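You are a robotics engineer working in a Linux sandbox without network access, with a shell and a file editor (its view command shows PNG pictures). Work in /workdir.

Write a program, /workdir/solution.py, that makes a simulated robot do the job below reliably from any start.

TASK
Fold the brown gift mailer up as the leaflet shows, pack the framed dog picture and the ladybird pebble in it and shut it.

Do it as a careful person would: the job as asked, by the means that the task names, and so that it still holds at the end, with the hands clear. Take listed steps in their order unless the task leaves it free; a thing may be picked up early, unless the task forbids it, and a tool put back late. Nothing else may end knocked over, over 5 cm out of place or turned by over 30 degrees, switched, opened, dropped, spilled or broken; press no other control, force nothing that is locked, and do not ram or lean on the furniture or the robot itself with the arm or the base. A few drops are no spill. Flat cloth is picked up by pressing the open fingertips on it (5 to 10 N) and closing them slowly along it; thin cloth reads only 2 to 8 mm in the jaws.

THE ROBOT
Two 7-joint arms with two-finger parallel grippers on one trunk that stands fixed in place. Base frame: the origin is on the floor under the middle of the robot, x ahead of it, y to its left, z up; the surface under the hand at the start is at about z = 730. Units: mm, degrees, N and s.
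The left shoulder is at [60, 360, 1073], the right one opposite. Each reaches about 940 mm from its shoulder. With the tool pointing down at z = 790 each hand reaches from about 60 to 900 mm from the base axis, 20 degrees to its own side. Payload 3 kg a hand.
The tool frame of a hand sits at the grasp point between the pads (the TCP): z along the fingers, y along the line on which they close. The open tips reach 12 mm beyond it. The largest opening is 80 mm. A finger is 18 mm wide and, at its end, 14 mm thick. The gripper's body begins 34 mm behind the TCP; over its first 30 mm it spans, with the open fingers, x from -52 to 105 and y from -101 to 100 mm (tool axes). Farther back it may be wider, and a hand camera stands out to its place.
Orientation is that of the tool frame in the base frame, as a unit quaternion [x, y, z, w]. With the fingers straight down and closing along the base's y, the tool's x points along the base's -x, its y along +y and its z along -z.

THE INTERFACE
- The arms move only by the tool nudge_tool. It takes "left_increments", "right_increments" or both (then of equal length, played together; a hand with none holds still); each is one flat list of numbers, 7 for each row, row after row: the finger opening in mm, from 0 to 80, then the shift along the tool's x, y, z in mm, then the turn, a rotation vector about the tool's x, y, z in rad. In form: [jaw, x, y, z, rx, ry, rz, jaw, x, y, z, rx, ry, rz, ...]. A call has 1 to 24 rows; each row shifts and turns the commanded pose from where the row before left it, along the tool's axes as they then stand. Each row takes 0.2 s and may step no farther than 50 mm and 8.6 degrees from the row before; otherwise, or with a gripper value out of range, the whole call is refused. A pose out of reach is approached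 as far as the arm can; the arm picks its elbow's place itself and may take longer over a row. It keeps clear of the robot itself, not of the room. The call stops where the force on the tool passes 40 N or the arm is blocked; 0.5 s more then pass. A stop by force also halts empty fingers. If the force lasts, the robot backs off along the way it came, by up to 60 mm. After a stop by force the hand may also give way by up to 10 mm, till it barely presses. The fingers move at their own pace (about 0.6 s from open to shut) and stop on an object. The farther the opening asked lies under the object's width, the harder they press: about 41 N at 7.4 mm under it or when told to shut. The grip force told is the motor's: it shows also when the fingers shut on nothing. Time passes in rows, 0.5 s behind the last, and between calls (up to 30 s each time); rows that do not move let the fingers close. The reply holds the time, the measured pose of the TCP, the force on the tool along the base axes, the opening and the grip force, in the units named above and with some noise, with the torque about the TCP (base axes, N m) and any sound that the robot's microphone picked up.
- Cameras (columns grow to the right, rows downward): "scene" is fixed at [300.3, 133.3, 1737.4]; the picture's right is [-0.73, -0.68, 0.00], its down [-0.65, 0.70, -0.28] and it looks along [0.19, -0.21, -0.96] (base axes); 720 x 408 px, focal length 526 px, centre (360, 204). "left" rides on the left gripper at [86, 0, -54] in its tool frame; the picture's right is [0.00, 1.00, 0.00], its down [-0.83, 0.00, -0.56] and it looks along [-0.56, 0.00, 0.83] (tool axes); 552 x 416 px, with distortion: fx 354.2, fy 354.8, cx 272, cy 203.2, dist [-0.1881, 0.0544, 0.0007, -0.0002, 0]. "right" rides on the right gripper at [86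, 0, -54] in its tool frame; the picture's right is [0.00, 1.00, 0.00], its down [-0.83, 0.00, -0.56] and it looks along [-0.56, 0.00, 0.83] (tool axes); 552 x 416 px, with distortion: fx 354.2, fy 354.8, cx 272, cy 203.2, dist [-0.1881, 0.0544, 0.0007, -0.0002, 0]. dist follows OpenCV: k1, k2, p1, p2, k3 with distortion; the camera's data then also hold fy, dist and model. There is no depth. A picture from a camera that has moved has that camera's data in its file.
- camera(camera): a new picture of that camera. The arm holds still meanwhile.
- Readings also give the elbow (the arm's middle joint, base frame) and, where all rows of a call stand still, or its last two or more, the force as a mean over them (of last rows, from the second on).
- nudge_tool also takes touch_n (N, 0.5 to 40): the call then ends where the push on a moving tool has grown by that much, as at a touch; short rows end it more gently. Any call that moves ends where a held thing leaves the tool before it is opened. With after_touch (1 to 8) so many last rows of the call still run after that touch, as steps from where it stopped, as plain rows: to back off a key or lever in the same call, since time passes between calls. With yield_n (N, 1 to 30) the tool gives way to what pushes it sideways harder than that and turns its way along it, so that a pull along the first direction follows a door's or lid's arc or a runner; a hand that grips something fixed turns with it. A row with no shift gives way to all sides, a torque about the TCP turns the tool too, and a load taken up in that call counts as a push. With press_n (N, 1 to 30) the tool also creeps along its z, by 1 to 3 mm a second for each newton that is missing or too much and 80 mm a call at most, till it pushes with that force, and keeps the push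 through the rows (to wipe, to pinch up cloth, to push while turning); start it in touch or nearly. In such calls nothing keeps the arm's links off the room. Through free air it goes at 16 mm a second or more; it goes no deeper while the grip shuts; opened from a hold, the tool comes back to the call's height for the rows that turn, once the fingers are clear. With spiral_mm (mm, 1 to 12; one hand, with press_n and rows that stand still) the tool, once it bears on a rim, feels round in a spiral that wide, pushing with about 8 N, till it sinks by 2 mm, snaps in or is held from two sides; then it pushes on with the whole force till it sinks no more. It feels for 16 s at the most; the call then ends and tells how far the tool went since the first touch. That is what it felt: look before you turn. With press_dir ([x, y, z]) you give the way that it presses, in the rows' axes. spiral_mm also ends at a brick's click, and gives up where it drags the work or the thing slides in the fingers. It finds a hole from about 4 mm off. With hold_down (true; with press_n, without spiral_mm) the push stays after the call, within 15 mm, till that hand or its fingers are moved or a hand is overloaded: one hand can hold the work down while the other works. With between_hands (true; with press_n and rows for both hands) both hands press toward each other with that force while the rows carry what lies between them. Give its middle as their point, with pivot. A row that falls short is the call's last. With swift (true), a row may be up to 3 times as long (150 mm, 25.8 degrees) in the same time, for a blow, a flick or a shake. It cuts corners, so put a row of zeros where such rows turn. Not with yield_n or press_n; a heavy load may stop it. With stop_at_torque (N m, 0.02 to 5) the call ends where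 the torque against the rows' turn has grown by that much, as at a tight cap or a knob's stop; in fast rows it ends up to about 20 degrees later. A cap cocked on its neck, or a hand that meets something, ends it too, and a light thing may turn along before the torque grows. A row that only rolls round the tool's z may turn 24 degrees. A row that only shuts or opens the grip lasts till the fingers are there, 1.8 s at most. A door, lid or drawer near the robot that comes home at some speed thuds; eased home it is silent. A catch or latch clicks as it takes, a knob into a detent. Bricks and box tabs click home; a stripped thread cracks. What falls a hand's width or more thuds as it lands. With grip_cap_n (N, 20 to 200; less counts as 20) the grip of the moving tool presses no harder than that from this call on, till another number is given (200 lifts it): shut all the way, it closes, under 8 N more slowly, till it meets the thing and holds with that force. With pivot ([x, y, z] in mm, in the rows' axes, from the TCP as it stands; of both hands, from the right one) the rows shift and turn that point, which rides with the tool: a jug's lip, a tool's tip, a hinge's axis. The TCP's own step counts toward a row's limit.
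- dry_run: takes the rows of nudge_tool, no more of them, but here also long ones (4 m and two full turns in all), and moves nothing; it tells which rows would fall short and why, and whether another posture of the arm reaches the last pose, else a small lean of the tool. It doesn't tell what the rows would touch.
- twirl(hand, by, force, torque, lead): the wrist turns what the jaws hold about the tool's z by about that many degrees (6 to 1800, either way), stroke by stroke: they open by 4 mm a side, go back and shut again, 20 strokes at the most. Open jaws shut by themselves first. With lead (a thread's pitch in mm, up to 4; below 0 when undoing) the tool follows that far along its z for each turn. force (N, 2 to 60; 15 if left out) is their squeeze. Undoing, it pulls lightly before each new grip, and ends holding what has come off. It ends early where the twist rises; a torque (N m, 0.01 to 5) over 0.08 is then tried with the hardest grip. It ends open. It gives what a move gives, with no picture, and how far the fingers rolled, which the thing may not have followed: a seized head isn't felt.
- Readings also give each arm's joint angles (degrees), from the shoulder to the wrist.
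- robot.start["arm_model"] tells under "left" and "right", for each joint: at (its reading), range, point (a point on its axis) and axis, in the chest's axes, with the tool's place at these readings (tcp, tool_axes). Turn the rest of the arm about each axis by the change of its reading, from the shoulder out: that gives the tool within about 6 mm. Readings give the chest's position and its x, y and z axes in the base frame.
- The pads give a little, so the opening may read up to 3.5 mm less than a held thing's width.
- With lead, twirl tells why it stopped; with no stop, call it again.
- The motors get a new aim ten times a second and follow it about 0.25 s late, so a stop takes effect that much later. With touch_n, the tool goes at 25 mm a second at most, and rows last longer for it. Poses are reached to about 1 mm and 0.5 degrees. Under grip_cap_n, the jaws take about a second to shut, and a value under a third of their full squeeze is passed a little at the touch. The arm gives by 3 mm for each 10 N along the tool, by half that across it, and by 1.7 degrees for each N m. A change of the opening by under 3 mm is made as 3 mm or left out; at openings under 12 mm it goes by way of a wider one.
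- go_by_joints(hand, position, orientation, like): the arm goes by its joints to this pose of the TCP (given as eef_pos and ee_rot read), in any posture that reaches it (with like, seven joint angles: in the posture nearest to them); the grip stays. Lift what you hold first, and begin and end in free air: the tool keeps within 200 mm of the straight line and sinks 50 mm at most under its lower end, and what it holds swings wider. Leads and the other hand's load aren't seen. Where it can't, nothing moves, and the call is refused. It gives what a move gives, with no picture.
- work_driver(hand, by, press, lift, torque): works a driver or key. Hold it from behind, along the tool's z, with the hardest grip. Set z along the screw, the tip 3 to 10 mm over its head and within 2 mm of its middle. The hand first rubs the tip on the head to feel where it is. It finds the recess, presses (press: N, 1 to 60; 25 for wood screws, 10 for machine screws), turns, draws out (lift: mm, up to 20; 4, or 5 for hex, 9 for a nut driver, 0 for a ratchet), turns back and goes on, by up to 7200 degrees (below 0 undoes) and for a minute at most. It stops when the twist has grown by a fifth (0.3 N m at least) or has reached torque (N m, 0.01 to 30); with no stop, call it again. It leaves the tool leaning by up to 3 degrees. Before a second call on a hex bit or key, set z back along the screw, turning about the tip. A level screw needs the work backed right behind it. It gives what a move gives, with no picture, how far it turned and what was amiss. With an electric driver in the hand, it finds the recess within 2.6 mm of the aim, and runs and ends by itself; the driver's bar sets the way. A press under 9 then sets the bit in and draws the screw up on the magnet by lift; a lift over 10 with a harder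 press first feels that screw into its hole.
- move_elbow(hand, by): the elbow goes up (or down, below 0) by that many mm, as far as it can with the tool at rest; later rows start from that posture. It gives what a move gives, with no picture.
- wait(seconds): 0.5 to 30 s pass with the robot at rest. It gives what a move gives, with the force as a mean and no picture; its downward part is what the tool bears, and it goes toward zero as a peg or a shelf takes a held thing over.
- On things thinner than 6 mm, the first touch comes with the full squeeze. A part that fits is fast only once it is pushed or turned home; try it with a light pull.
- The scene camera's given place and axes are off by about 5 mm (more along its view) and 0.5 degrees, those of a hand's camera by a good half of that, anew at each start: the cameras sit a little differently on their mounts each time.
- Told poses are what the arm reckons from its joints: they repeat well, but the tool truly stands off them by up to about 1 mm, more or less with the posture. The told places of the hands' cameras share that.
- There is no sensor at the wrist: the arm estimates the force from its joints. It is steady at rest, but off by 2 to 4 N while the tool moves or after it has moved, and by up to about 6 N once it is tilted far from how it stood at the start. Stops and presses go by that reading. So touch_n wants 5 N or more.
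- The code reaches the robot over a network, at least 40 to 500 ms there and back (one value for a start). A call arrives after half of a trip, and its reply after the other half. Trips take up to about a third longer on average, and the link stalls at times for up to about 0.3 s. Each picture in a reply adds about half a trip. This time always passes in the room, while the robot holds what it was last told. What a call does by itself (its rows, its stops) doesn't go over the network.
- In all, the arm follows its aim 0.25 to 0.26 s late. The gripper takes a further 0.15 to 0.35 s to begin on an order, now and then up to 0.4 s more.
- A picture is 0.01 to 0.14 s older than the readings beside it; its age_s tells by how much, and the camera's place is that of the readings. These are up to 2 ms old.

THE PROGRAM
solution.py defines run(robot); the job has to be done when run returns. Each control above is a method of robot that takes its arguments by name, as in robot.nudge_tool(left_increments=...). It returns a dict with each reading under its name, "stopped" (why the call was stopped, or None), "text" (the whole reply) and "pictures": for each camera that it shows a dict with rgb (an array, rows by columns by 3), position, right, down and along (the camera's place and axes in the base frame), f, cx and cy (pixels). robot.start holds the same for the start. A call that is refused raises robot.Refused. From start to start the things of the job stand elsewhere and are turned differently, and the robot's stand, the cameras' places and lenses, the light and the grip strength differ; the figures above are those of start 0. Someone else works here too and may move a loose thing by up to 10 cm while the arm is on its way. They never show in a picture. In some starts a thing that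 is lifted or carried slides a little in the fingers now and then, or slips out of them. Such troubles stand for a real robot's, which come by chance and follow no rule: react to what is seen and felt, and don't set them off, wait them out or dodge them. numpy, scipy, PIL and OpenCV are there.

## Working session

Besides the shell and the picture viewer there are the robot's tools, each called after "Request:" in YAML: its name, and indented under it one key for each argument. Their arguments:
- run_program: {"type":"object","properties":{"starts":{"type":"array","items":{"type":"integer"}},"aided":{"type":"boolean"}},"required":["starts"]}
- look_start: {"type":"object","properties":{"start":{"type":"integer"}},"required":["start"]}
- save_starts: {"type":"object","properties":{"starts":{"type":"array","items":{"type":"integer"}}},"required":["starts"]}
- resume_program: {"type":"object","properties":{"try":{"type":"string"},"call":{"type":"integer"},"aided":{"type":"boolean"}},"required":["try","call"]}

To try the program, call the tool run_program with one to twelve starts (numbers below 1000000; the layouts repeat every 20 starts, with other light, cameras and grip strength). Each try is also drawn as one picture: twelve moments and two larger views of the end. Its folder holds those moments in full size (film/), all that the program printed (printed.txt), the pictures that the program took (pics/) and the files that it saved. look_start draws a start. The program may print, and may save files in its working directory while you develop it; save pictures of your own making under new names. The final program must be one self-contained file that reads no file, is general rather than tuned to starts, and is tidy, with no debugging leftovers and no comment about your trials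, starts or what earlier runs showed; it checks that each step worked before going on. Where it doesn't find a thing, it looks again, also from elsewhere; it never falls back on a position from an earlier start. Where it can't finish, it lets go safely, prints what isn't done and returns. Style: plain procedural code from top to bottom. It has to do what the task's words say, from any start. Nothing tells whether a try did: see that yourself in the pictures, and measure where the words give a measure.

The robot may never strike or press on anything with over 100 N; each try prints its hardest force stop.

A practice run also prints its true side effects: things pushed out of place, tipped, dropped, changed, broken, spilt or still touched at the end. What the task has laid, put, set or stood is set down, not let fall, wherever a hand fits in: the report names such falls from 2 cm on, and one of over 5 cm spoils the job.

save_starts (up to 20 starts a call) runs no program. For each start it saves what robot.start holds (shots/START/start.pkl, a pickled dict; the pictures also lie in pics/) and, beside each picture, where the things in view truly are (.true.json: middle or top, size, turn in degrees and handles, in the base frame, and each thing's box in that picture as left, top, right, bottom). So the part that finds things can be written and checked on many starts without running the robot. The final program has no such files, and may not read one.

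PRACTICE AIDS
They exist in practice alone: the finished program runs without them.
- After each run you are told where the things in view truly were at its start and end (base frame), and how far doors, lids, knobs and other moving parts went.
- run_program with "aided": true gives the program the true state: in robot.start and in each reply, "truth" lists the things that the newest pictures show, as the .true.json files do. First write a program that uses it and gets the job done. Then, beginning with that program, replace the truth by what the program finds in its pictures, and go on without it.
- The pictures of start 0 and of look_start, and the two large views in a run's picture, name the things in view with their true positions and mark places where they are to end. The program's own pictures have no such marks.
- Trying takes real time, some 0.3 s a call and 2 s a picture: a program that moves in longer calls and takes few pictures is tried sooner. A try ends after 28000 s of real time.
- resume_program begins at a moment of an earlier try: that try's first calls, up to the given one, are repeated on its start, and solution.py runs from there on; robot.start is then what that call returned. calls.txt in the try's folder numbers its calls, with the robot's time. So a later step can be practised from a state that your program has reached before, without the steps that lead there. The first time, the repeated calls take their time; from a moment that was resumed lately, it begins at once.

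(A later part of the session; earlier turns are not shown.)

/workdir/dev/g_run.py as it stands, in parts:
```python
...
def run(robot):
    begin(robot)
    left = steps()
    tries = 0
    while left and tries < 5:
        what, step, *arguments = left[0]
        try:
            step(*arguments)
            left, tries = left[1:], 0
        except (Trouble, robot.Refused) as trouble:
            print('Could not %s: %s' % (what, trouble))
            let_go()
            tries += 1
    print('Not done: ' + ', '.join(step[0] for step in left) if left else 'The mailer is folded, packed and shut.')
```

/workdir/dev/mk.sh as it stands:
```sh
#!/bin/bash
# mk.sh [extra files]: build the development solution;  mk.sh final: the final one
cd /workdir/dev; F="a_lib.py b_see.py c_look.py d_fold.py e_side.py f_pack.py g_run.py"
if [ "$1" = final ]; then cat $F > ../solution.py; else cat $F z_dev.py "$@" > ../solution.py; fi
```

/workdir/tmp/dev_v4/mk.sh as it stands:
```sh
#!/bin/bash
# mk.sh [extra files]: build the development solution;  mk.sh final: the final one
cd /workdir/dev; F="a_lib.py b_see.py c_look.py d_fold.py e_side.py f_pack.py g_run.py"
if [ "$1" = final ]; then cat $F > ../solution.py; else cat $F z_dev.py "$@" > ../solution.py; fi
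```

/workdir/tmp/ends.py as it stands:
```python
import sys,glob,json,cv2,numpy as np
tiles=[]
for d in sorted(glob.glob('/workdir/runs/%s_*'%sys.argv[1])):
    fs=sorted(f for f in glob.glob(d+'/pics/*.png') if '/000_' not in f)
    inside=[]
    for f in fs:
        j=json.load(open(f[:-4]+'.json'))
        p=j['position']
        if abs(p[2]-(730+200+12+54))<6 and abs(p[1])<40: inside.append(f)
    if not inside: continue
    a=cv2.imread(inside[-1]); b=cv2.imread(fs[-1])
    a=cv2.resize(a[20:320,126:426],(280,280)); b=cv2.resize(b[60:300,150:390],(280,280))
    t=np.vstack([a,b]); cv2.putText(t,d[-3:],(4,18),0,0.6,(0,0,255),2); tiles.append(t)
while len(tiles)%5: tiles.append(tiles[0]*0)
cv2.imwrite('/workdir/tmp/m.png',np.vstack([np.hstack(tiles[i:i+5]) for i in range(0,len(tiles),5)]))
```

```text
truly, at the end (base frame, mm): brown gift mailer middle [446.0, -2.0, 731.0], turned -90.0 degrees; brown gift mailer left wall top middle [446.0, 78.0, 790.0], turned to 90.5 degrees (shut 90.0, open 0.0); brown gift mailer right wall top middle [446.0, -82.0, 791.0], turned to 90.0 degrees (shut 90.0, open 0.0); brown gift mailer left lid wing middle [447.0, 68.0, 768.0], turned to 95.0 degrees (shut 90.0, open 0.0); brown gift mailer right lid wing middle [448.0, -73.0, 768.0], turned to 94.0 degrees (shut 90.0, open 0.0); brown gift mailer left outer wall middle [446.0, 81.0, 761.0], turned to 89.5 degrees (shut 90.0, open 0.0); brown gift mailer right outer wall middle [446.0, -86.0, 761.0], turned to 89.5 degrees (shut 90.0, open 0.0); brown gift mailer left inner wall middle [446.0, 74.0, 762.0], turned to 88.8 degrees (shut 90.0, open 0.0); brown gift mailer right inner wall middle [446.0, -79.0, 762.0], turned to 89.3 degrees (shut 90.0, open 0.0); brown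 gift mailer lid middle [447.0, -2.0, 789.0], turned to 90.6 degrees (shut 90.0, open 0.0); brown gift mailer back wall middle [497.0, -2.0, 761.0], turned to 90.7 degrees (shut 90.0, open 0.0); brown gift mailer front wall middle [394.0, -2.0, 761.0], turned to 89.5 degrees (shut 90.0, open 0.0)
truly, parts that move: brown gift mailer right back ear turns from 90 (shut) to 0 (open) degrees: 0 at the start, -18.8 to 160.1 on the way, 89.4 at the end; brown gift mailer right lid wing turns from 90 (shut) to 0 (open) degrees: 0 at the start, -7.3 to 164.2 on the way, 94 at the end; brown gift mailer right wall top turns from 90 (shut) to 0 (open) degrees: -0 at the start, -0.5 to 99.1 on the way, 90 at the end; brown gift mailer right inner wall turns from 90 (shut) to 0 (open) degrees: -0 at the start, -0 to 101.5 on the way, 89.3 at the end; brown gift mailer right outer wall turns from 90 (shut) to 0 (open) degrees: -0 at the start, -2 to 90.4 on the way, 89.5 at the end; brown gift mailer back wall turns from 90 (shut) to 0 (open) degrees: -0 at the start, -0.4 to 144.6 on the way, 90.7 at the end; brown gift mailer lid turns from 90 (shut) to 0 (open) degrees: -0 at the start, -0 to 90.6 on the way, 90.6 at the end; brown gift mailer right front ear turns from 90 (shut) to 0 (open) degrees: -0 at the start, -0 to 162.8 on the way, 89.4 at the end
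The mailer is folded, packed and shut.

start 271: the program ran to its end; ended at 860 s after 423 calls; force stops 0; side effects: none; picture: runs/086_start271/film.png
truly, at the start (base frame, mm): brown gift mailer middle [494.0, 174.0, 731.0], turned -142.0 degrees; framed dog picture middle [586.0, -260.0, 738.0], turned 95.0 degrees; brown gift mailer inside top [496.0, 171.0, 733.0], turned -142.0 degrees; ladybird pebble middle [549.0, 356.0, 740.0], turned -92.0 degrees; brown gift mailer tuck flap middle [640.0, -11.0, 731.0], turned to -0.0 degrees (shut 90.0, open 0.0); brown gift mailer right lid wing middle [520.0, -10.0, 731.0], turned to 0.0 degrees (shut 90.0, open 0.0); teal painting smock middle [749.0, -267.0, 754.0], its own corners (two of the hem, then the upper outer ends) [[762.0, -171.0, 735.0], [837.0, -353.0, 733.0], [774.0, -310.0, 738.0], [694.0, -272.0, 733.0]], the middle of its top edge [815.0, -243.0, 731.0], 20% lying open; brown gift mailer left front ear middle [524.0, 300.0, 731.0], turned to -0.0 degrees (shut 90.0, open 0.0); brown gift mailer front wall middle [443.0, 237.0, 731.0], turned to 0.0 degrees (shut 90.0, open 0.0); brown gift mailer lid middle [593.0, 49.0, 731.0], turned to -0.0 degrees (shut 90.0, open 0.0); brown gift mailer left outer wall middle [582.0, 244.0, 731.0], turned to -0.0 degrees (shut 90.0, open 0.0); brown gift mailer right back ear middle [463.0, 48.0, 731.0], turned to 0.0 degrees (shut 90.0, open 0.0); brown gift mailer left wall top middle [608.0, 265.0, 731.0], turned to -0.0 degrees (shut 90.0, open 0.0); mailer leaflet middle [840.0, 62.0, 863.0], turned -89.0 degrees; brown gift mailer left inner wall middle [633.0, 285.0, 731.0], turned to -0.0 degrees (shut 90.0, open 0.0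); brown gift mailer right front ear middle [364.0, 173.0, 731.0], turned to -0.0 degrees (shut 90.0, open 0.0)
truly, at the end (base frame, mm): brown gift mailer right wall top middle [438.0, -83.0, 791.0], turned to 89.7 degrees (shut 90.0, open 0.0); brown gift mailer left wall top middle [437.0, 78.0, 790.0], turned to 91.3 degrees (shut 90.0, open 0.0); brown gift mailer right lid wing middle [438.0, -73.0, 768.0], turned to 94.7 degrees (shut 90.0, open 0.0); brown gift mailer left lid wing middle [438.0, 68.0, 768.0], turned to 94.9 degrees (shut 90.0, open 0.0); brown gift mailer right outer wall middle [438.0, -86.0, 761.0], turned to 89.5 degrees (shut 90.0, open 0.0); brown gift mailer left outer wall middle [437.0, 81.0, 761.0], turned to 89.5 degrees (shut 90.0, open 0.0); brown gift mailer right inner wall middle [437.0, -79.0, 762.0], turned to 89.6 degrees (shut 90.0, open 0.0); brown gift mailer left inner wall middle [437.0, 74.0, 762.0], turned to 88.0 degrees (shut 90.0, open 0.0); brown gift mailer lid middle [438.0, -2.0, 790.0], turned to 90.2 degrees (shut 90.0, open 0.0); brown gift mailer back wall middle [488.0, -2.0, 761.0], turned to 90.8 degrees (shut 90.0, open 0.0); brown gift mailer front wall middle [385.0, -3.0, 761.0], turned to 89.5 degrees (shut 90.0, open 0.0); teal painting smock middle [749.0, -267.0, 754.0], its own corners (two of the hem, then the upper outer ends) [[762.0, -171.0, 735.0], [837.0, -353.0, 733.0], [774.0, -310.0, 738.0], [694.0, -272.0, 733.0]], the middle of its top edge [815.0, -243.0, 731.0], 20% lying open
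truly, parts that move: brown gift mailer tuck flap turns from 90 (shut) to 0 (open) degrees: -0 at the start, -3.7 to 106.4 on the way, 89.4 at the end; brown gift mailer right lid wing turns from 90 (shut) to 0 (open) degrees: 0 at the start, -3.5 to 164.8 on the way, 94.7 at the end; brown gift mailer left front ear turns from 90 (shut) to 0 (open) degrees: -0 at the start, -0 to 163.4 on the way, 89.4 at the end; brown gift mailer front wall turns from 90 (shut) to 0 (open) degrees: 0 at the start, 0 to 133.5 on the way, 89.5 at the end; brown gift mailer lid turns from 90 (shut) to 0 (open) degrees: -0 at the start, -0 to 90.2 on the way, 90.2 at the end; brown gift mailer left outer wall turns from 90 (shut) to 0 (open) degrees: -0 at the start, -0 to 90.3 on the way, 89.5 at the end; brown gift mailer right back ear turns from 90 (shut) to 0 (open) degrees: 0 at the start, -17 to 158.8 on the way, 89.4 at the end; brown gift mailer left wall top turns from 90 (shut) to 0 (open) degrees: -0 at the start, -0 to 98.4 on the way, 91.3 at the end
Could not fold the front wall: the front panel stands at only 11 degrees
The mailer is folded, packed and shut.

start 275: the program ran to its end; ended at 927 s after 439 calls; force stops 0; side effects: none; picture: runs/086_start275/film.png
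truly, at the start (base frame, mm): brown gift mailer middle [445.0, 128.0, 731.0], turned -88.0 degrees; framed dog picture middle [557.0, -169.0, 738.0], turned -133.0 degrees; brown gift mailer inside top [449.0, 128.0, 733.0], turned -88.0 degrees; ladybird pebble middle [576.0, 378.0, 740.0], turned -99.0 degrees; brown gift mailer left inner wall middle [440.0, 306.0, 731.0], turned to -0.0 degrees (shut 90.0, open 0.0); brown gift mailer left wall top middle [441.0, 274.0, 731.0], turned to -0.0 degrees (shut 90.0, open 0.0); teal painting smock middle [749.0, -267.0, 754.0], its own corners (two of the hem, then the upper outer ends) [[762.0, -171.0, 735.0], [837.0, -353.0, 733.0], [774.0, -310.0, 738.0], [694.0, -272.0, 733.0]], the middle of its top edge [815.0, -243.0, 731.0], 20% lying open; brown gift mailer left outer wall middle [442.0, 241.0, 731.0], turned to -0.0 degrees (shut 90.0, open 0.0); brown gift mailer left back ear middle [522.0, 233.0, 731.0], turned to 0.0 degrees (shut 90.0, open 0.0); brown gift mailer right lid wing middle [609.0, 39.0, 731.0], turned to 0.0 degrees (shut 90.0, open 0.0); brown gift mailer right inner wall middle [451.0, -50.0, 731.0], turned to -0.0 degrees (shut 90.0, open 0.0); brown gift mailer left lid wing middle [603.0, 226.0, 731.0], turned to 0.0 degrees (shut 90.0, open 0.0); brown gift mailer left front ear middle [363.0, 228.0, 731.0], turned to -0.0 degrees (shut 90.0, open 0.0); brown gift mailer right back ear middle [528.0, 28.0, 731.0], turned to 0.0 degrees (shut 90.0, open 0.0); brown gift mailer right wall top middle [450.0, -18.0, 731.0], turned to -0.0 degrees (shut 90.0, open 0.0); yellow painted t-shirt middle [746.0, 460.0, 762.0], its own corners (two of the hem, then the upper outer ends) [[667.0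, 455.0, 731.0], [739.0, 464.0, 731.0], [795.0, 361.0, 731.0], [691.0, 536.0, 731.0]], the middle of its top edge [830.0, 437.0, 735.0], 20% lying open
truly, at the end (base frame, mm): brown gift mailer right wall top middle [435.0, -84.0, 791.0], turned to 89.6 degrees (shut 90.0, open 0.0); brown gift mailer left wall top middle [433.0, 76.0, 791.0], turned to 89.3 degrees (shut 90.0, open 0.0); brown gift mailer right lid wing middle [436.0, -74.0, 768.0], turned to 94.9 degrees (shut 90.0, open 0.0); brown gift mailer right outer wall middle [435.0, -88.0, 761.0], turned to 89.5 degrees (shut 90.0, open 0.0); brown gift mailer left outer wall middle [433.0, 79.0, 761.0], turned to 89.5 degrees (shut 90.0, open 0.0); brown gift mailer left lid wing middle [434.0, 66.0, 768.0], turned to 95.2 degrees (shut 90.0, open 0.0); brown gift mailer right inner wall middle [435.0, -80.0, 762.0], turned to 89.7 degrees (shut 90.0, open 0.0); brown gift mailer left inner wall middle [433.0, 72.0, 762.0], turned to 90.0 degrees (shut 90.0, open 0.0); brown gift mailer lid middle [434.0, -4.0, 789.0], turned to 90.4 degrees (shut 90.0, open 0.0); brown gift mailer back wall middle [485.0, -3.0, 761.0], turned to 90.9 degrees (shut 90.0, open 0.0); brown gift mailer front wall middle [382.0, -5.0, 761.0], turned to 89.5 degrees (shut 90.0, open 0.0); teal painting smock middle [749.0, -267.0, 754.0], its own corners (two of the hem, then the upper outer ends) [[762.0, -171.0, 735.0], [837.0, -353.0, 733.0], [774.0, -310.0, 738.0], [694.0, -272.0, 733.0]], the middle of its top edge [815.0, -243.0, 731.0], 20% lying open
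truly, parts that move: brown gift mailer left inner wall turns from 90 (shut) to 0 (open) degrees: -0 at the start, -0 to 105.5 on the way, 90 at the end; brown gift mailer left wall top turns from 90 (shut) to 0 (open) degrees: -0 at the start, -0 to 90.7 on the way, 89.3 at the end; brown gift mailer left outer wall turns from 90 (shut) to 0 (open) degrees: -0 at the start, -0 to 90.5 on the way, 89.5 at the end; brown gift mailer left back ear turns from 90 (shut) to 0 (open) degrees: 0 at the start, -14.5 to 161.1 on the way, 89.4 at the end; brown gift mailer right lid wing turns from 90 (shut) to 0 (open) degrees: 0 at the start, -7.6 to 163.8 on the way, 94.9 at the end; brown gift mailer right inner wall turns from 90 (shut) to 0 (open) degrees: -0 at the start, -0 to 101.8 on the way, 89.7 at the end; brown gift mailer left lid wing turns from 90 (shut) to 0 (open) degrees: 0 at the start, -0.1 to 165.1 on the way, 95.2 at the end; brown gift mailer left front ear turns from 90 (shut) to 0 (open) degrees: -0 at the start, -0 to 162.2 on the way, 89.4 at the end
Could not pack the picture: the picture is not gripped squarely
Could not pack the pebble: stopped in row 9 (left hand): the held thing left the tool; the commanded pose is now the measured one
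The mailer is folded, packed and shut.

start 276: the program ran to its end; ended at 881 s after 442 calls; force stops 1, the hardest at 40 N; side effects: none; picture: runs/086_start276/film.png
truly, at the start (base frame, mm): brown gift mailer middle [462.0, 6.0, 731.0], turned -97.0 degrees; framed dog picture middle [628.0, -216.0, 738.0], turned -30.0 degrees; brown gift mailer inside top [466.0, 5.0, 733.0], turned -97.0 degrees; ladybird pebble middle [614.0, 368.0, 740.0], turned -98.0 degrees; teal painting smock middle [799.0, -267.0, 754.0], its own corners (two of the hem, then the upper outer ends) [[812.0, -171.0, 735.0], [887.0, -353.0, 733.0], [824.0, -310.0, 738.0], [744.0, -272.0, 733.0]], the middle of its top edge [865.0, -243.0, 731.0], 20% lying open; brown gift mailer right lid wing middle [611.0, -106.0, 731.0], turned to 0.0 degrees (shut 90.0, open 0.0); brown gift mailer right back ear middle [529.0, -106.0, 731.0], turned to 0.0 degrees (shut 90.0, open 0.0); brown gift mailer tuck flap middle [697.0, -23.0, 731.0], turned to -0.0 degrees (shut 90.0, open 0.0); brown gift mailer right inner wall middle [441.0, -171.0, 731.0], turned to -0.0 degrees (shut 90.0, open 0.0); brown gift mailer lid middle [622.0, -14.0, 731.0], turned to -0.0 degrees (shut 90.0, open 0.0); brown gift mailer right wall top middle [445.0, -139.0, 731.0], turned to -0.0 degrees (shut 90.0, open 0.0); brown gift mailer right outer wall middle [449.0, -107.0, 731.0], turned to -0.0 degrees (shut 90.0, open 0.0); brown gift mailer back wall middle [543.0, -4.0, 731.0], turned to -0.0 degrees (shut 90.0, open 0.0); yellow painted t-shirt middle [796.0, 460.0, 762.0], its own corners (two of the hem, then the upper outer ends) [[717.0, 455.0, 731.0], [789.0, 464.0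, 731.0], [845.0, 361.0, 731.0], [741.0, 536.0, 731.0]], the middle of its top edge [880.0, 437.0, 735.0], 20% lying open; brown gift mailer left inner wall middle [483.0, 182.0, 731.0], turned to -0.0 degrees (shut 90.0, open 0.0); brown gift mailer left wall top middle [480.0, 150.0, 731.0], turned to -0.0 degrees (shut 90.0, open 0.0)
truly, at the end (base frame, mm): brown gift mailer right wall top middle [446.0, -84.0, 791.0], turned to 90.4 degrees (shut 90.0, open 0.0); brown gift mailer left wall top middle [444.0, 76.0, 791.0], turned to 90.0 degrees (shut 90.0, open 0.0); brown gift mailer right outer wall middle [446.0, -87.0, 761.0], turned to 89.5 degrees (shut 90.0, open 0.0); brown gift mailer right lid wing middle [447.0, -73.0, 768.0], turned to 98.3 degrees (shut 90.0, open 0.0); brown gift mailer left lid wing middle [445.0, 67.0, 768.0], turned to 93.8 degrees (shut 90.0, open 0.0); brown gift mailer left outer wall middle [444.0, 80.0, 761.0], turned to 89.5 degrees (shut 90.0, open 0.0); brown gift mailer right inner wall middle [446.0, -80.0, 762.0], turned to 88.9 degrees (shut 90.0, open 0.0); brown gift mailer left inner wall middle [444.0, 73.0, 762.0], turned to 89.3 degrees (shut 90.0, open 0.0); brown gift mailer lid middle [446.0, -4.0, 789.0], turned to 90.3 degrees (shut 90.0, open 0.0); brown gift mailer tuck flap middle [396.0, -4.0, 762.0], turned to 89.3 degrees (shut 90.0, open 0.0); brown gift mailer front wall middle [393.0, -4.0, 761.0], turned to 89.5 degrees (shut 90.0, open 0.0); brown gift mailer back wall middle [496.0, -3.0, 761.0], turned to 90.9 degrees (shut 90.0, open 0.0)
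truly, parts that move: brown gift mailer right lid wing turns from 90 (shut) to 0 (open) degrees: 0 at the start, -6.6 to 167.1 on the way, 98.3 at the end; brown gift mailer right back ear turns from 90 (shut) to 0 (open) degrees: 0 at the start, -16.3 to 163.7 on the way, 89.4 at the end; brown gift mailer tuck flap turns from 90 (shut) to 0 (open) degrees: -0 at the start, -3.6 to 107.2 on the way, 89.3 at the end; brown gift mailer right inner wall turns from 90 (shut) to 0 (open) degrees: -0 at the start, -0 to 108.9 on the way, 88.9 at the end; brown gift mailer lid turns from 90 (shut) to 0 (open) degrees: -0 at the start, -0 to 90.3 on the way, 90.3 at the end; brown gift mailer right wall top turns from 90 (shut) to 0 (open) degrees: -0 at the start, -0.4 to 99.3 on the way, 90.4 at the end; brown gift mailer right outer wall turns from 90 (shut) to 0 (open) degrees: -0 at the start, -2.7 to 90.5 on the way, 89.5 at the end; brown gift mailer back wall turns from 90 (shut) to 0 (open) degrees: -0 at the start, -0.3 to 143.6 on the way, 90.9 at the end
Could not fold the front wall: the front panel stands at only 0 degrees
Could not fold the right wing: stopped in row 11 (left hand): the force on the tool passed its limit at 40 N (the readings are from after the stop); the commanded pose is now the measured one
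The mailer is folded, packed and shut.

start 277: the program ran to its end; ended at 919 s after 398 calls; force stops 0; side effects: none; picture: runs/086_start277/film.png
truly, at the start (base frame, mm): brown gift mailer middle [491.0, 106.0, 731.0], turned -144.0 degrees; framed dog picture middle [530.0, -228.0, 738.0], turned -3.0 degrees; brown gift mailer inside top [494.0, 103.0, 733.0], turned -144.0 degrees; ladybird pebble middle [577.0, 328.0, 740.0], turned -101.0 degrees; brown gift mailer tuck flap middle [629.0, -85.0, 731.0], turned to -0.0 degrees (shut 90.0, open 0.0); mailer leaflet middle [846.0, 4.0, 863.0], turned -85.0 degrees; teal painting smock middle [749.0, -317.0, 754.0], its own corners (two of the hem, then the upper outer ends) [[762.0, -221.0, 735.0], [837.0, -403.0, 733.0], [773.0, -360.0, 738.0], [694.0, -323.0, 733.0]], the middle of its top edge [815.0, -293.0, 731.0], 20% lying open; brown gift mailer left front ear middle [528.0, 230.0, 731.0], turned to -0.0 degrees (shut 90.0, open 0.0); brown gift mailer lid middle [585.0, -24.0, 731.0], turned to -0.0 degrees (shut 90.0, open 0.0); brown gift mailer right lid wing middle [509.0, -79.0, 731.0], turned to 0.0 degrees (shut 90.0, open 0.0); brown gift mailer front wall middle [444.0, 171.0, 731.0], turned to 0.0 degrees (shut 90.0, open 0.0); brown gift mailer left lid wing middle [661.0, 30.0, 731.0], turned to 0.0 degrees (shut 90.0, open 0.0); brown gift mailer left outer wall middle [583.0, 172.0, 731.0], turned to -0.0 degrees (shut 90.0, open 0.0); brown gift mailer left wall top middle [609.0, 191.0, 731.0], turned to -0.0 degrees (shut 90.0, open 0.0); brown gift mailer left inner wall middle [635.0, 210.0, 731.0], turned to -0.0 degrees (shut 90.0, open 0.0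); brown gift mailer back wall middle [539.0, 40.0, 731.0], turned to -0.0 degrees (shut 90.0, open 0.0)
truly, at the end (base frame, mm): brown gift mailer right wall top middle [443.0, -86.0, 791.0], turned to 90.2 degrees (shut 90.0, open 0.0); brown gift mailer left wall top middle [445.0, 74.0, 791.0], turned to 89.9 degrees (shut 90.0, open 0.0); brown gift mailer left lid wing middle [445.0, 64.0, 768.0], turned to 95.0 degrees (shut 90.0, open 0.0); brown gift mailer right lid wing middle [444.0, -76.0, 768.0], turned to 95.9 degrees (shut 90.0, open 0.0); brown gift mailer left outer wall middle [445.0, 78.0, 761.0], turned to 89.5 degrees (shut 90.0, open 0.0); brown gift mailer right outer wall middle [443.0, -90.0, 761.0], turned to 89.5 degrees (shut 90.0, open 0.0); brown gift mailer left inner wall middle [445.0, 70.0, 762.0], turned to 89.4 degrees (shut 90.0, open 0.0); brown gift mailer right inner wall middle [443.0, -82.0, 762.0], turned to 89.1 degrees (shut 90.0, open 0.0); brown gift mailer lid middle [444.0, -6.0, 790.0], turned to 90.2 degrees (shut 90.0, open 0.0); brown gift mailer tuck flap middle [395.0, -5.0, 763.0], turned to 89.4 degrees (shut 90.0, open 0.0); brown gift mailer back wall middle [495.0, -7.0, 761.0], turned to 90.9 degrees (shut 90.0, open 0.0); brown gift mailer front wall middle [392.0, -5.0, 761.0], turned to 89.5 degrees (shut 90.0, open 0.0); teal painting smock middle [749.0, -317.0, 754.0], its own corners (two of the hem, then the upper outer ends) [[762.0, -221.0, 735.0], [837.0, -403.0, 733.0], [773.0, -360.0, 738.0], [694.0, -323.0, 733.0]], the middle of its top edge [815.0, -293.0, 731.0], 20% lying open
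truly, parts that move: brown gift mailer tuck flap turns from 90 (shut) to 0 (open) degrees: -0 at the start, -4.1 to 107.5 on the way, 89.4 at the end; brown gift mailer left front ear turns from 90 (shut) to 0 (open) degrees: -0 at the start, -0 to 163.6 on the way, 89.4 at the end; brown gift mailer lid turns from 90 (shut) to 0 (open) degrees: -0 at the start, -0 to 90.2 on the way, 90.2 at the end; brown gift mailer right lid wing turns from 90 (shut) to 0 (open) degrees: 0 at the start, -6.6 to 164.3 on the way, 95.9 at the end; brown gift mailer front wall turns from 90 (shut) to 0 (open) degrees: 0 at the start, 0 to 131 on the way, 89.5 at the end; brown gift mailer left lid wing turns from 90 (shut) to 0 (open) degrees: 0 at the start, 0 to 164.1 on the way, 95 at the end; brown gift mailer left outer wall turns from 90 (shut) to 0 (open) degrees: -0 at the start, -0 to 90.5 on the way, 89.5 at the end; brown gift mailer left wall top turns from 90 (shut) to 0 (open) degrees: -0 at the start, -0 to 98.5 on the way, 89.9 at the end
The mailer is folded, packed and shut.
```

```bash
cd /workdir; mkdir -p dev/old/v11; cp dev/[a-g]_*.py dev/old/v11/; cp solution.py dev/old/v11/solution_086.py; sed -i 's/len(tiles)%5/len(tiles)%6/; s/tiles\[i:i+5\]) for i in range(0,len(tiles),5)/tiles[i:i+6]) for i in range(0,len(tiles),6)/; s/(280,280)/(230,230)/g' tmp/ends.py; python3 tmp/ends.py 086
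```

```text
(no output)
```

View /workdir/tmp/m.png

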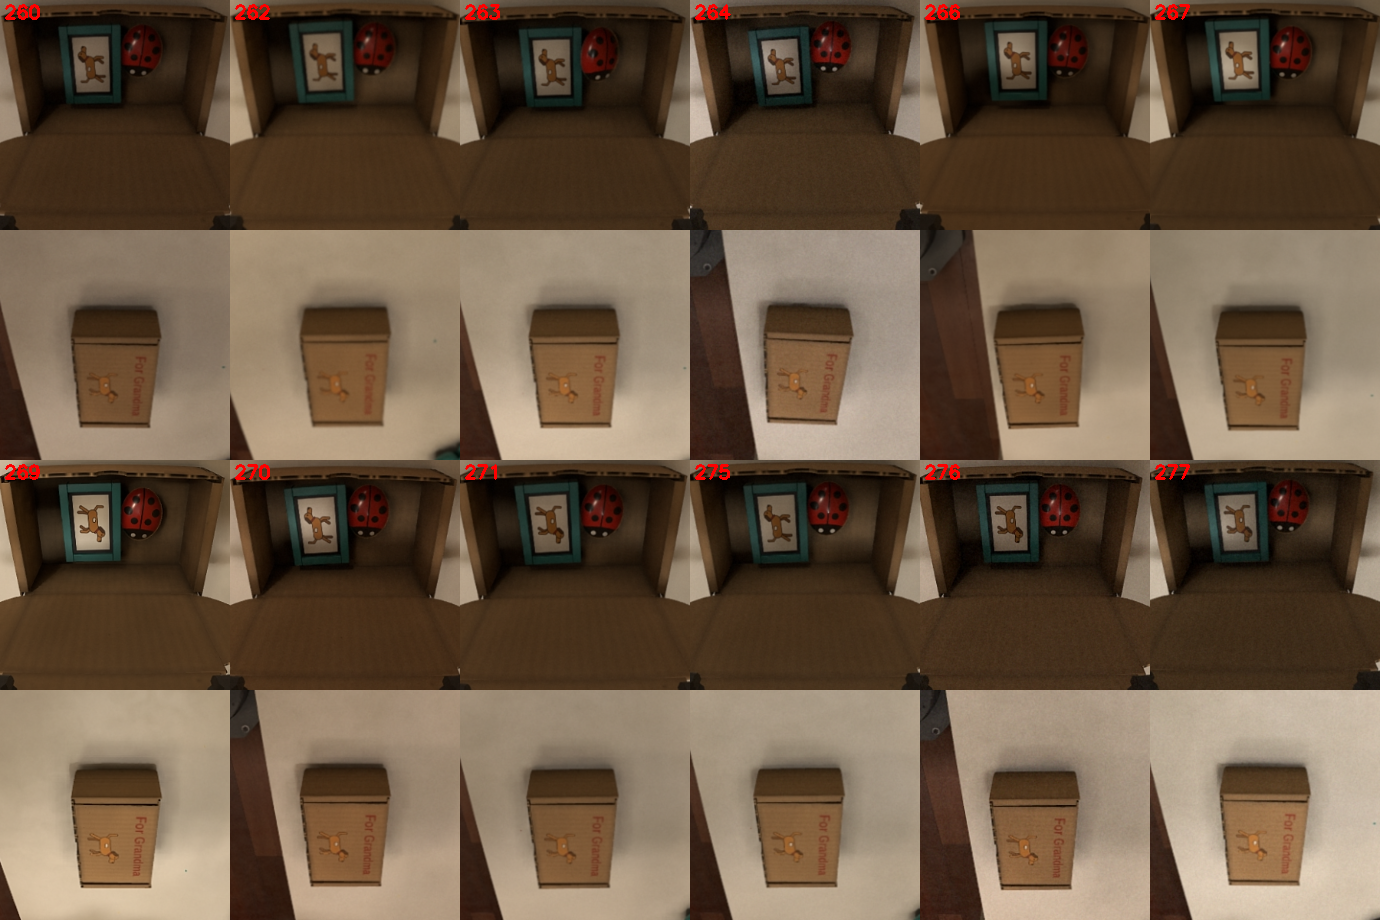

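```bash
cd /workdir; sed -n '355,400p' runs/086_start276/calls.txt | awk '{printf "%s %s %s; ", $1,$2,substr($4,1,5)}'; echo; for r in 264 269 271 276; do echo $r; sed -n '28,62p' runs/086_start$r/calls.txt | awk '{printf "%s %s %s; ", $1,$2,substr($4,1,3)}'; echo; done; cat dev/fs.py | head -3; cat dev/vt.py | head -30
```

```text
355 706.3 wait; 356 712.1 nudge; 357 714.9 nudge; 358 717.9 go_by; 359 721.0 go_by; 360 722.2 nudge; 361 722.3 camer; 362 722.4 camer; 363 723.6 nudge; 364 723.6 camer; 365 723.8 camer; 366 727.3 go_by; 367 729.0 nudge; 368 729.8 nudge; 369 729.9 camer; 370 732.1 nudge; 371 735.2 go_by; 372 736.6 nudge; 373 741.0 nudge; 374 743.7 nudge; 375 745.2 wait; 376 747.8 nudge; 377 749.2 nudge; 378 751.5 nudge; 379 752.9 nudge; 380 755.9 go_by; 381 759.7 go_by; 382 761.0 nudge; 383 761.1 camer; 384 761.2 camer; 385 764.8 go_by; 386 766.6 nudge; 387 767.3 nudge; 388 767.4 camer; 389 769.7 nudge; 390 772.8 go_by; 391 774.2 nudge; 392 778.6 nudge; 393 781.4 nudge; 394 785.0 wait; 395 788.3 nudge; 396 791.1 nudge; 397 794.0 go_by; 398 797.1 go_by; 399 798.6 nudge; 400 798.7 camer; 
264
28 49.3 cam; 29 51.8 go_; 30 52.8 nud; 31 53.8 nud; 32 54.1 cam; 33 54.6 cam; 34 60.6 nud; 35 62.0 nud; 36 62.9 nud; 37 63.2 cam; 38 65.9 nud; 39 67.7 nud; 40 69.8 nud; 41 73.7 nud; 42 75.8 nud; 43 77.6 wai; 44 80.2 nud; 45 81.8 nud; 46 84.4 nud; 47 86.0 nud; 48 88.2 go_; 49 91.8 go_; 50 93.3 nud; 51 93.6 cam; 52 94.1 cam; 53 100.1 nud; 54 101.8 nud; 55 102.7 nud; 56 103.1 cam; 57 105.9 nud; 58 107.7 nud; 59 109.7 nud; 60 113.5 nud; 61 118.3 nud; 62 120.3 nud; 
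269
28 58.2 cam; 29 61.2 go_; 30 62.3 nud; 31 63.3 nud; 32 63.5 cam; 33 64.0 cam; 34 70.2 nud; 35 71.3 nud; 36 72.3 nud; 37 72.6 cam; 38 76.2 nud; 39 78.8 nud; 40 80.8 nud; 41 84.6 nud; 42 89.4 nud; 43 91.4 nud; 44 104.2 wai; 45 106.5 nud; 46 109.7 go_; 47 111.1 nud; 48 112.9 nud; 49 116.6 go_; 50 118.1 nud; 51 118.4 cam; 52 118.8 cam; 53 121.5 wai; 54 122.5 nud; 55 122.8 cam; 56 123.3 cam; 57 129.3 nud; 58 130.5 nud; 59 131.5 nud; 60 131.8 cam; 61 135.0 nud; 62 136.8 nud; 
271
28 43.5 cam; 29 45.9 go_; 30 46.7 nud; 31 47.5 nud; 32 47.5 cam; 33 47.6 cam; 34 53.4 nud; 35 54.8 nud; 36 56.0 nud; 37 57.5 nud; 38 57.6 cam; 39 59.9 nud; 40 61.5 nud; 41 63.2 nud; 42 66.8 nud; 43 71.4 nud; 44 73.2 nud; 45 85.8 wai; 46 87.9 nud; 47 90.5 go_; 48 91.8 nud; 49 93.5 nud; 50 97.5 go_; 51 98.8 nud; 52 98.9 cam; 53 99.0 cam; 54 101.4 wai; 55 102.2 nud; 56 102.3 cam; 57 102.4 cam; 58 108.3 nud; 59 109.7 nud; 60 110.8 nud; 61 111.6 nud; 62 111.7 cam; 
276
28 45.4 cam; 29 47.5 go_; 30 48.2 nud; 31 49.0 nud; 32 49.1 cam; 33 49.2 cam; 34 54.9 nud; 35 55.7 nud; 36 56.8 nud; 37 57.6 nud; 38 57.6 cam; 39 61.0 nud; 40 62.5 nud; 41 64.5 nud; 42 68.1 nud; 43 72.7 nud; 44 74.8 nud; 45 87.4 wai; 46 89.5 nud; 47 91.9 go_; 48 93.1 nud; 49 94.7 nud; 50 98.0 go_; 51 100.0 nud; 52 100.1 cam; 53 100.2 cam; 54 102.6 wai; 55 103.4 nud; 56 103.4 cam; 57 103.5 cam; 58 109.4 nud; 59 110.2 nud; 60 111.3 nud; 61 112.1 nud; 62 112.2 cam; 
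"""fs.py RUN STEP x y yaw [extra.py...]: dev solution that starts at a step of a final-build try, with the mount from its first pictures."""
from vt import *
import subprocess
"""Offline vision helpers: exec the library and load logged pictures."""
import sys,glob,pickle,json,time,numpy as np,cv2
import vis
from model import layouts
exec(open('/workdir/dev/a_lib.py').read()+open('/workdir/dev/b_see.py').read())
np.set_printoptions(precision=1, suppress=True, linewidth=170)
def reset():
    S.update(folds=dict.fromkeys(PANELS,0.0),things={},mount={n:np.zeros(6) for n in HAND.values()}); set_box(470,0,-90)
def lv(path):
    c=vis.load(path); v=view_of('left' if 'left' in path.split('/')[-1] else 'right',c); v['pic']=c; return v
def shown(v):
    p=v['pic']; K=np.array([[p['f'],0,p['cx']],[0,p['fy'],p['cy']],[0,0,1]])
    g=cv2.initUndistortRectifyMap(K,p['dist'],None,v['lens'],(660,480),cv2.CV_32FC1)
    return np.ascontiguousarray(cv2.remap(p['rgb'],*g,cv2.INTER_LINEAR)[:,:,::-1])
def draw(v,k=1):
    im=cv2.resize(shown(v),None,fx=k,fy=k,interpolation=cv2.INTER_CUBIC)
    for q in silhouette(v)[2]: cv2.circle(im,tuple(np.round(((q+.5)*k-.5)*16).astype(int)),16,(255,0,0),-1,cv2.LINE_AA,4)
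    for q in find_edges(v,3)[0][3]: cv2.circle(im,tuple(np.round(((q+.5)*k-.5)*16).astype(int)),12,(0,255,0),-1,cv2.LINE_AA,4)
    return im
CEN={'':(0,0),'front wall':(0,-81),'back wall':(0,81),'lid':(0,161),'tuck flap':(0,236)}
def flat_truth(things):
    """sub-mm pose of the flat blank from the rounded part centres"""
    T={t['name'][18:]:t for t in things if t['name'].startswith('brown') and 'centre' in t}
    if '' not in T: return None
    ref=dict(CEN)
    for s,n in HAND.items():
        for k,(u,v) in {'outer wall':(113,0),'wall top':(146,0),'inner wall':(177.6,0),'front ear':(102.4,-79.7),'back ear':(102.4,79.7),'lid wing':(93.3,160.2)}.items(): ref[n+' '+k]=(s*u,v)
    ks=[k for k in ref if k in T and abs(T[k]['centre'][2]-731)<1.5]
    A=np.array([ref[k] for k in ks],float); B=np.array([T[k]['centre'][:2] for k in ks],float)
    f=lambda b:(b[:2]+A@turn(W,b[2])[:2,:2].T-B).ravel()
```

```bash
cd /workdir/dev; python3 - <<'E'
import glob
for f in sorted(glob.glob('[a-g]_*.py')):
    s=open(f).read().strip('\n')+'\n'
    if not f.startswith('a_'): s='\n\n'+s
    open(f,'w').write(s)
s=open('g_run.py').read(); assert 'tries < 5' in s
open('g_run.py','w').write(s.replace('tries < 5','tries < 7'))
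E
./mk.sh final; diff ../solution.py old/v11/solution_086.py; python3 - <<'E'
import ast,re
src=open('/workdir/solution.py').read(); t=ast.parse(src)
names=[n.name for n in t.body if isinstance(n,(ast.FunctionDef,ast.ClassDef))]
print('unused:',[n for n in names if len(re.findall(r'\b%s\b'%n,src))<2], 'longest line',max(map(len,src.split('\n'))), 'open(' in src, re.findall(r'truth|pickle|debug|trial',src))
print([l for l in src.split('\n') if l.lstrip().startswith('#') and '---' not in l])
E
```

```text
234a235,236
> 
> 
1376c1378
<     while left and tries < 7:
---
>     while left and tries < 5:
unused: ['run'] longest line 146 False []
["# Joint angles from which each kind of step stays clear of the joints' ends and of the other arm.", "# Width between the jaws, grip's offset from the middle, place across the box and the fingertips' height there.", '# Box frame: origin under the middle of the base, u to the right, v toward the lid, w up.']
```

Request:
run_program:
  starts: [5001,5005,5008,5012,5013,5014,5018,5019,5000,5004,5011,5016]

```text
start 5001: the program ran to its end; ended at 803 s after 402 calls; force stops 0; side effects: none; picture: runs/087_start5001/film.png
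truly, at the start (base frame, mm): brown gift mailer middle [444.0, 26.0, 731.0], turned -148.0 degrees; framed dog picture middle [576.0, -360.0, 738.0], turned 15.0 degrees; brown gift mailer inside top [446.0, 22.0, 733.0], turned -148.0 degrees; ladybird pebble middle [552.0, 291.0, 740.0], turned -72.0 degrees; brown gift mailer right lid wing middle [451.0, -160.0, 731.0], turned to 0.0 degrees (shut 90.0, open 0.0); brown gift mailer tuck flap middle [570.0, -174.0, 731.0], turned to -0.0 degrees (shut 90.0, open 0.0); brown gift mailer lid middle [530.0, -110.0, 731.0], turned to -0.0 degrees (shut 90.0, open 0.0); brown gift mailer right back ear middle [400.0, -96.0, 731.0], turned to 0.0 degrees (shut 90.0, open 0.0); brown gift mailer back wall middle [487.0, -43.0, 731.0], turned to -0.0 degrees (shut 90.0, open 0.0); brown gift mailer left front ear middle [488.0, 148.0, 731.0], turned to -0.0 degrees (shut 90.0, open 0.0); yellow painted t-shirt middle [746.0, 360.0, 762.0], its own corners (two of the hem, then the upper outer ends) [[667.0, 355.0, 731.0], [739.0, 364.0, 731.0], [795.0, 261.0, 731.0], [691.0, 436.0, 731.0]], the middle of its top edge [830.0, 337.0, 735.0], 20% lying open; brown gift mailer left inner wall middle [594.0, 121.0, 731.0], turned to -0.0 degrees (shut 90.0, open 0.0); brown gift mailer left lid wing middle [609.0, -60.0, 731.0], turned to 0.0 degrees (shut 90.0, open 0.0); brown gift mailer left wall top middle [567.0, 104.0, 731.0], turned to -0.0 degrees (shut 90.0, open 0.0); brown gift mailer right outer wall middle [349.0, -35.0, 731.0], turned to -0.0 degrees (shut 90.0, open 0.0); brown gift mailer right wall top middle [321.0, -52.0, 731.0], turned to -0.0 degrees (shut 90.0, open 0.0)
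truly, at the end (base frame, mm): brown gift mailer right wall top middle [446.0, -83.0, 791.0], turned to 89.4 degrees (shut 90.0, open 0.0); brown gift mailer left wall top middle [449.0, 77.0, 791.0], turned to 88.8 degrees (shut 90.0, open 0.0); brown gift mailer right lid wing middle [447.0, -73.0, 768.0], turned to 94.1 degrees (shut 90.0, open 0.0); brown gift mailer right outer wall middle [446.0, -86.0, 761.0], turned to 89.5 degrees (shut 90.0, open 0.0); brown gift mailer left lid wing middle [450.0, 67.0, 768.0], turned to 94.9 degrees (shut 90.0, open 0.0); brown gift mailer left outer wall middle [449.0, 81.0, 761.0], turned to 89.5 degrees (shut 90.0, open 0.0); brown gift mailer right inner wall middle [447.0, -79.0, 762.0], turned to 89.9 degrees (shut 90.0, open 0.0); brown gift mailer left inner wall middle [449.0, 74.0, 762.0], turned to 90.5 degrees (shut 90.0, open 0.0); brown gift mailer lid middle [448.0, -3.0, 789.0], turned to 90.2 degrees (shut 90.0, open 0.0); brown gift mailer back wall middle [499.0, -4.0, 761.0], turned to 91.0 degrees (shut 90.0, open 0.0); brown gift mailer front wall middle [396.0, -2.0, 761.0], turned to 89.4 degrees (shut 90.0, open 0.0); yellow painted t-shirt middle [746.0, 360.0, 762.0], its own corners (two of the hem, then the upper outer ends) [[667.0, 355.0, 731.0], [739.0, 364.0, 731.0], [795.0, 261.0, 731.0], [691.0, 436.0, 731.0]], the middle of its top edge [830.0, 337.0, 735.0], 20% lying open; teal painting smock middle [749.0, -367.0, 754.0], its own corners (two of the hem, then the upper outer ends) [[762.0, -271.0, 735.0], [837.0, -453.0, 733.0], [774.0, -410.0, 738.0], [694.0, -372.0, 733.0]], the middle of its top edge [815.0, -343.0, 731.0], 20% lying open
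truly, parts that move: brown gift mailer right lid wing turns from 90 (shut) to 0 (open) degrees: 0 at the start, -8.6 to 163.6 on the way, 94.1 at the end; brown gift mailer tuck flap turns from 90 (shut) to 0 (open) degrees: -0 at the start, -4.2 to 107.2 on the way, 89.4 at the end; brown gift mailer lid turns from 90 (shut) to 0 (open) degrees: -0 at the start, -0 to 90.2 on the way, 90.2 at the end; brown gift mailer right back ear turns from 90 (shut) to 0 (open) degrees: 0 at the start, -19.3 to 161.1 on the way, 89.4 at the end; brown gift mailer back wall turns from 90 (shut) to 0 (open) degrees: -0 at the start, -0.4 to 144.8 on the way, 91 at the end; brown gift mailer left front ear turns from 90 (shut) to 0 (open) degrees: -0 at the start, -0 to 165.1 on the way, 89.4 at the end; brown gift mailer left inner wall turns from 90 (shut) to 0 (open) degrees: -0 at the start, -0 to 109.7 on the way, 90.5 at the end; brown gift mailer left lid wing turns from 90 (shut) to 0 (open) degrees: 0 at the start, 0 to 165 on the way, 94.9 at the end
The mailer is folded, packed and shut.

start 5005: the program ran to its end; ended at 993 s after 442 calls; force stops 0; side effects: none; picture: runs/087_start5005/film.png
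truly, at the start (base frame, mm): brown gift mailer middle [438.0, 61.0, 731.0], turned -102.0 degrees; framed dog picture middle [524.0, -303.0, 738.0], turned -18.0 degrees; brown gift mailer inside top [442.0, 60.0, 733.0], turned -102.0 degrees; ladybird pebble middle [514.0, 340.0, 740.0], turned -74.0 degrees; brown gift mailer right lid wing middle [576.0, -64.0, 731.0], turned to 0.0 degrees (shut 90.0, open 0.0); brown gift mailer right back ear middle [495.0, -56.0, 731.0], turned to 0.0 degrees (shut 90.0, open 0.0); teal painting smock middle [699.0, -317.0, 754.0], its own corners (two of the hem, then the upper outer ends) [[712.0, -221.0, 735.0], [787.0, -403.0, 733.0], [724.0, -360.0, 738.0], [644.0, -322.0, 733.0]], the middle of its top edge [765.0, -293.0, 731.0], 20% lying open; brown gift mailer lid middle [595.0, 28.0, 731.0], turned to -0.0 degrees (shut 90.0, open 0.0); brown gift mailer tuck flap middle [669.0, 12.0, 731.0], turned to -0.0 degrees (shut 90.0, open 0.0); brown gift mailer right inner wall middle [401.0, -113.0, 731.0], turned to -0.0 degrees (shut 90.0, open 0.0); brown gift mailer right wall top middle [408.0, -82.0, 731.0], turned to -0.0 degrees (shut 90.0, open 0.0); brown gift mailer right outer wall middle [415.0, -50.0, 731.0], turned to -0.0 degrees (shut 90.0, open 0.0); brown gift mailer back wall middle [518.0, 44.0, 731.0], turned to -0.0 degrees (shut 90.0, open 0.0); brown gift mailer left inner wall middle [475.0, 235.0, 731.0], turned to -0.0 degrees (shut 90.0, open 0.0); brown gift mailer left wall top middle [469.0, 204.0, 731.0], turned to -0.0 degrees (shut 90.0, open 0.0); mailer leaflet middle [808.0, 53.0, 863.0], turned -95.0 degrees
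truly, at the end (base frame, mm): brown gift mailer middle [444.0, -4.0, 731.0], turned -92.0 degrees; brown gift mailer right wall top middle [441.0, -84.0, 791.0], turned to 89.7 degrees (shut 90.0, open 0.0); brown gift mailer left wall top middle [447.0, 76.0, 791.0], turned to 90.2 degrees (shut 90.0, open 0.0); brown gift mailer right lid wing middle [442.0, -74.0, 768.0], turned to 95.5 degrees (shut 90.0, open 0.0); brown gift mailer right outer wall middle [441.0, -87.0, 761.0], turned to 89.5 degrees (shut 90.0, open 0.0); brown gift mailer left outer wall middle [447.0, 79.0, 761.0], turned to 89.5 degrees (shut 90.0, open 0.0); brown gift mailer left lid wing middle [448.0, 65.0, 768.0], turned to 96.4 degrees (shut 90.0, open 0.0); brown gift mailer right inner wall middle [441.0, -80.0, 762.0], turned to 89.6 degrees (shut 90.0, open 0.0); brown gift mailer left inner wall middle [447.0, 72.0, 762.0], turned to 89.1 degrees (shut 90.0, open 0.0); brown gift mailer lid middle [445.0, -4.0, 789.0], turned to 90.5 degrees (shut 90.0, open 0.0); brown gift mailer back wall middle [495.0, -6.0, 761.0], turned to 90.7 degrees (shut 90.0, open 0.0); brown gift mailer front wall middle [392.0, -2.0, 761.0], turned to 89.5 degrees (shut 90.0, open 0.0); teal painting smock middle [699.0, -317.0, 754.0], its own corners (two of the hem, then the upper outer ends) [[712.0, -221.0, 735.0], [787.0, -403.0, 733.0], [724.0, -360.0, 738.0], [644.0, -322.0, 733.0]], the middle of its top edge [765.0, -293.0, 731.0], 20% lying open; yellow painted t-shirt middle [696.0, 410.0, 762.0], its own corners (two of the hem, then the upper outer ends) [[617.0, 405.0, 731.0], [689.0, 414.0, 731.0], [745.0, 311.0, 731.0], [641.0, 486.0, 731.0]], the middle of its top edge [780.0, 387.0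, 735.0], 20% lying open
truly, parts that move: brown gift mailer right lid wing turns from 90 (shut) to 0 (open) degrees: 0 at the start, -7.9 to 164.9 on the way, 95.5 at the end; brown gift mailer right back ear turns from 90 (shut) to 0 (open) degrees: 0 at the start, -18.9 to 161.1 on the way, 89.4 at the end; brown gift mailer lid turns from 90 (shut) to 0 (open) degrees: -0 at the start, -0 to 90.5 on the way, 90.5 at the end; brown gift mailer tuck flap turns from 90 (shut) to 0 (open) degrees: -0 at the start, -3.9 to 108.1 on the way, 89.1 at the end; brown gift mailer right inner wall turns from 90 (shut) to 0 (open) degrees: -0 at the start, -0 to 98.8 on the way, 89.6 at the end; brown gift mailer right wall top turns from 90 (shut) to 0 (open) degrees: -0 at the start, -0.4 to 99.3 on the way, 89.7 at the end; brown gift mailer right outer wall turns from 90 (shut) to 0 (open) degrees: -0 at the start, -3.4 to 90.5 on the way, 89.5 at the end; brown gift mailer back wall turns from 90 (shut) to 0 (open) degrees: -0 at the start, -0.3 to 144.6 on the way, 90.7 at the end
Could not move the picture aside: the picture is not gripped squarely
Could not move the pebble aside: stopped in row 9 (left hand): the held thing left the tool; the commanded pose is now the measured one
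Could not pack the pebble: stopped in row 5 (left hand): the held thing left the tool; the commanded pose is now the measured one
The mailer is folded, packed and shut.

start 5008: the program ran to its end; ended at 802 s after 398 calls; force stops 0; side effects: none; picture: runs/087_start5008/film.png
truly, at the start (base frame, mm): brown gift mailer middle [432.0, 39.0, 731.0], turned -32.0 degrees; framed dog picture middle [472.0, -279.0, 738.0], turned -119.0 degrees; brown gift mailer inside top [434.0, 42.0, 733.0], turned -32.0 degrees; ladybird pebble middle [493.0, 337.0, 740.0], turned -86.0 degrees; brown gift mailer lid middle [516.0, 176.0, 731.0], turned to -0.0 degrees (shut 90.0, open 0.0); brown gift mailer tuck flap middle [556.0, 240.0, 731.0], turned to -0.0 degrees (shut 90.0, open 0.0); brown gift mailer left lid wing middle [437.0, 225.0, 731.0], turned to 0.0 degrees (shut 90.0, open 0.0); brown gift mailer back wall middle [475.0, 108.0, 731.0], turned to -0.0 degrees (shut 90.0, open 0.0); brown gift mailer left back ear middle [386.0, 160.0, 731.0], turned to 0.0 degrees (shut 90.0, open 0.0); brown gift mailer right lid wing middle [596.0, 127.0, 731.0], turned to 0.0 degrees (shut 90.0, open 0.0); brown gift mailer right back ear middle [561.0, 53.0, 731.0], turned to 0.0 degrees (shut 90.0, open 0.0); brown gift mailer left outer wall middle [336.0, 98.0, 731.0], turned to -0.0 degrees (shut 90.0, open 0.0); teal painting smock middle [699.0, -317.0, 754.0], its own corners (two of the hem, then the upper outer ends) [[712.0, -221.0, 735.0], [787.0, -403.0, 733.0], [724.0, -360.0, 738.0], [644.0, -322.0, 733.0]], the middle of its top edge [765.0, -293.0, 731.0], 20% lying open; brown gift mailer left wall top middle [308.0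, 115.0, 731.0], turned to -0.0 degrees (shut 90.0, open 0.0); brown gift mailer right front ear middle [478.0, -82.0, 731.0], turned to -0.0 degrees (shut 90.0, open 0.0); brown gift mailer right inner wall middle [583.0, -54.0, 731.0], turned to -0.0 degrees (shut 90.0, open 0.0)
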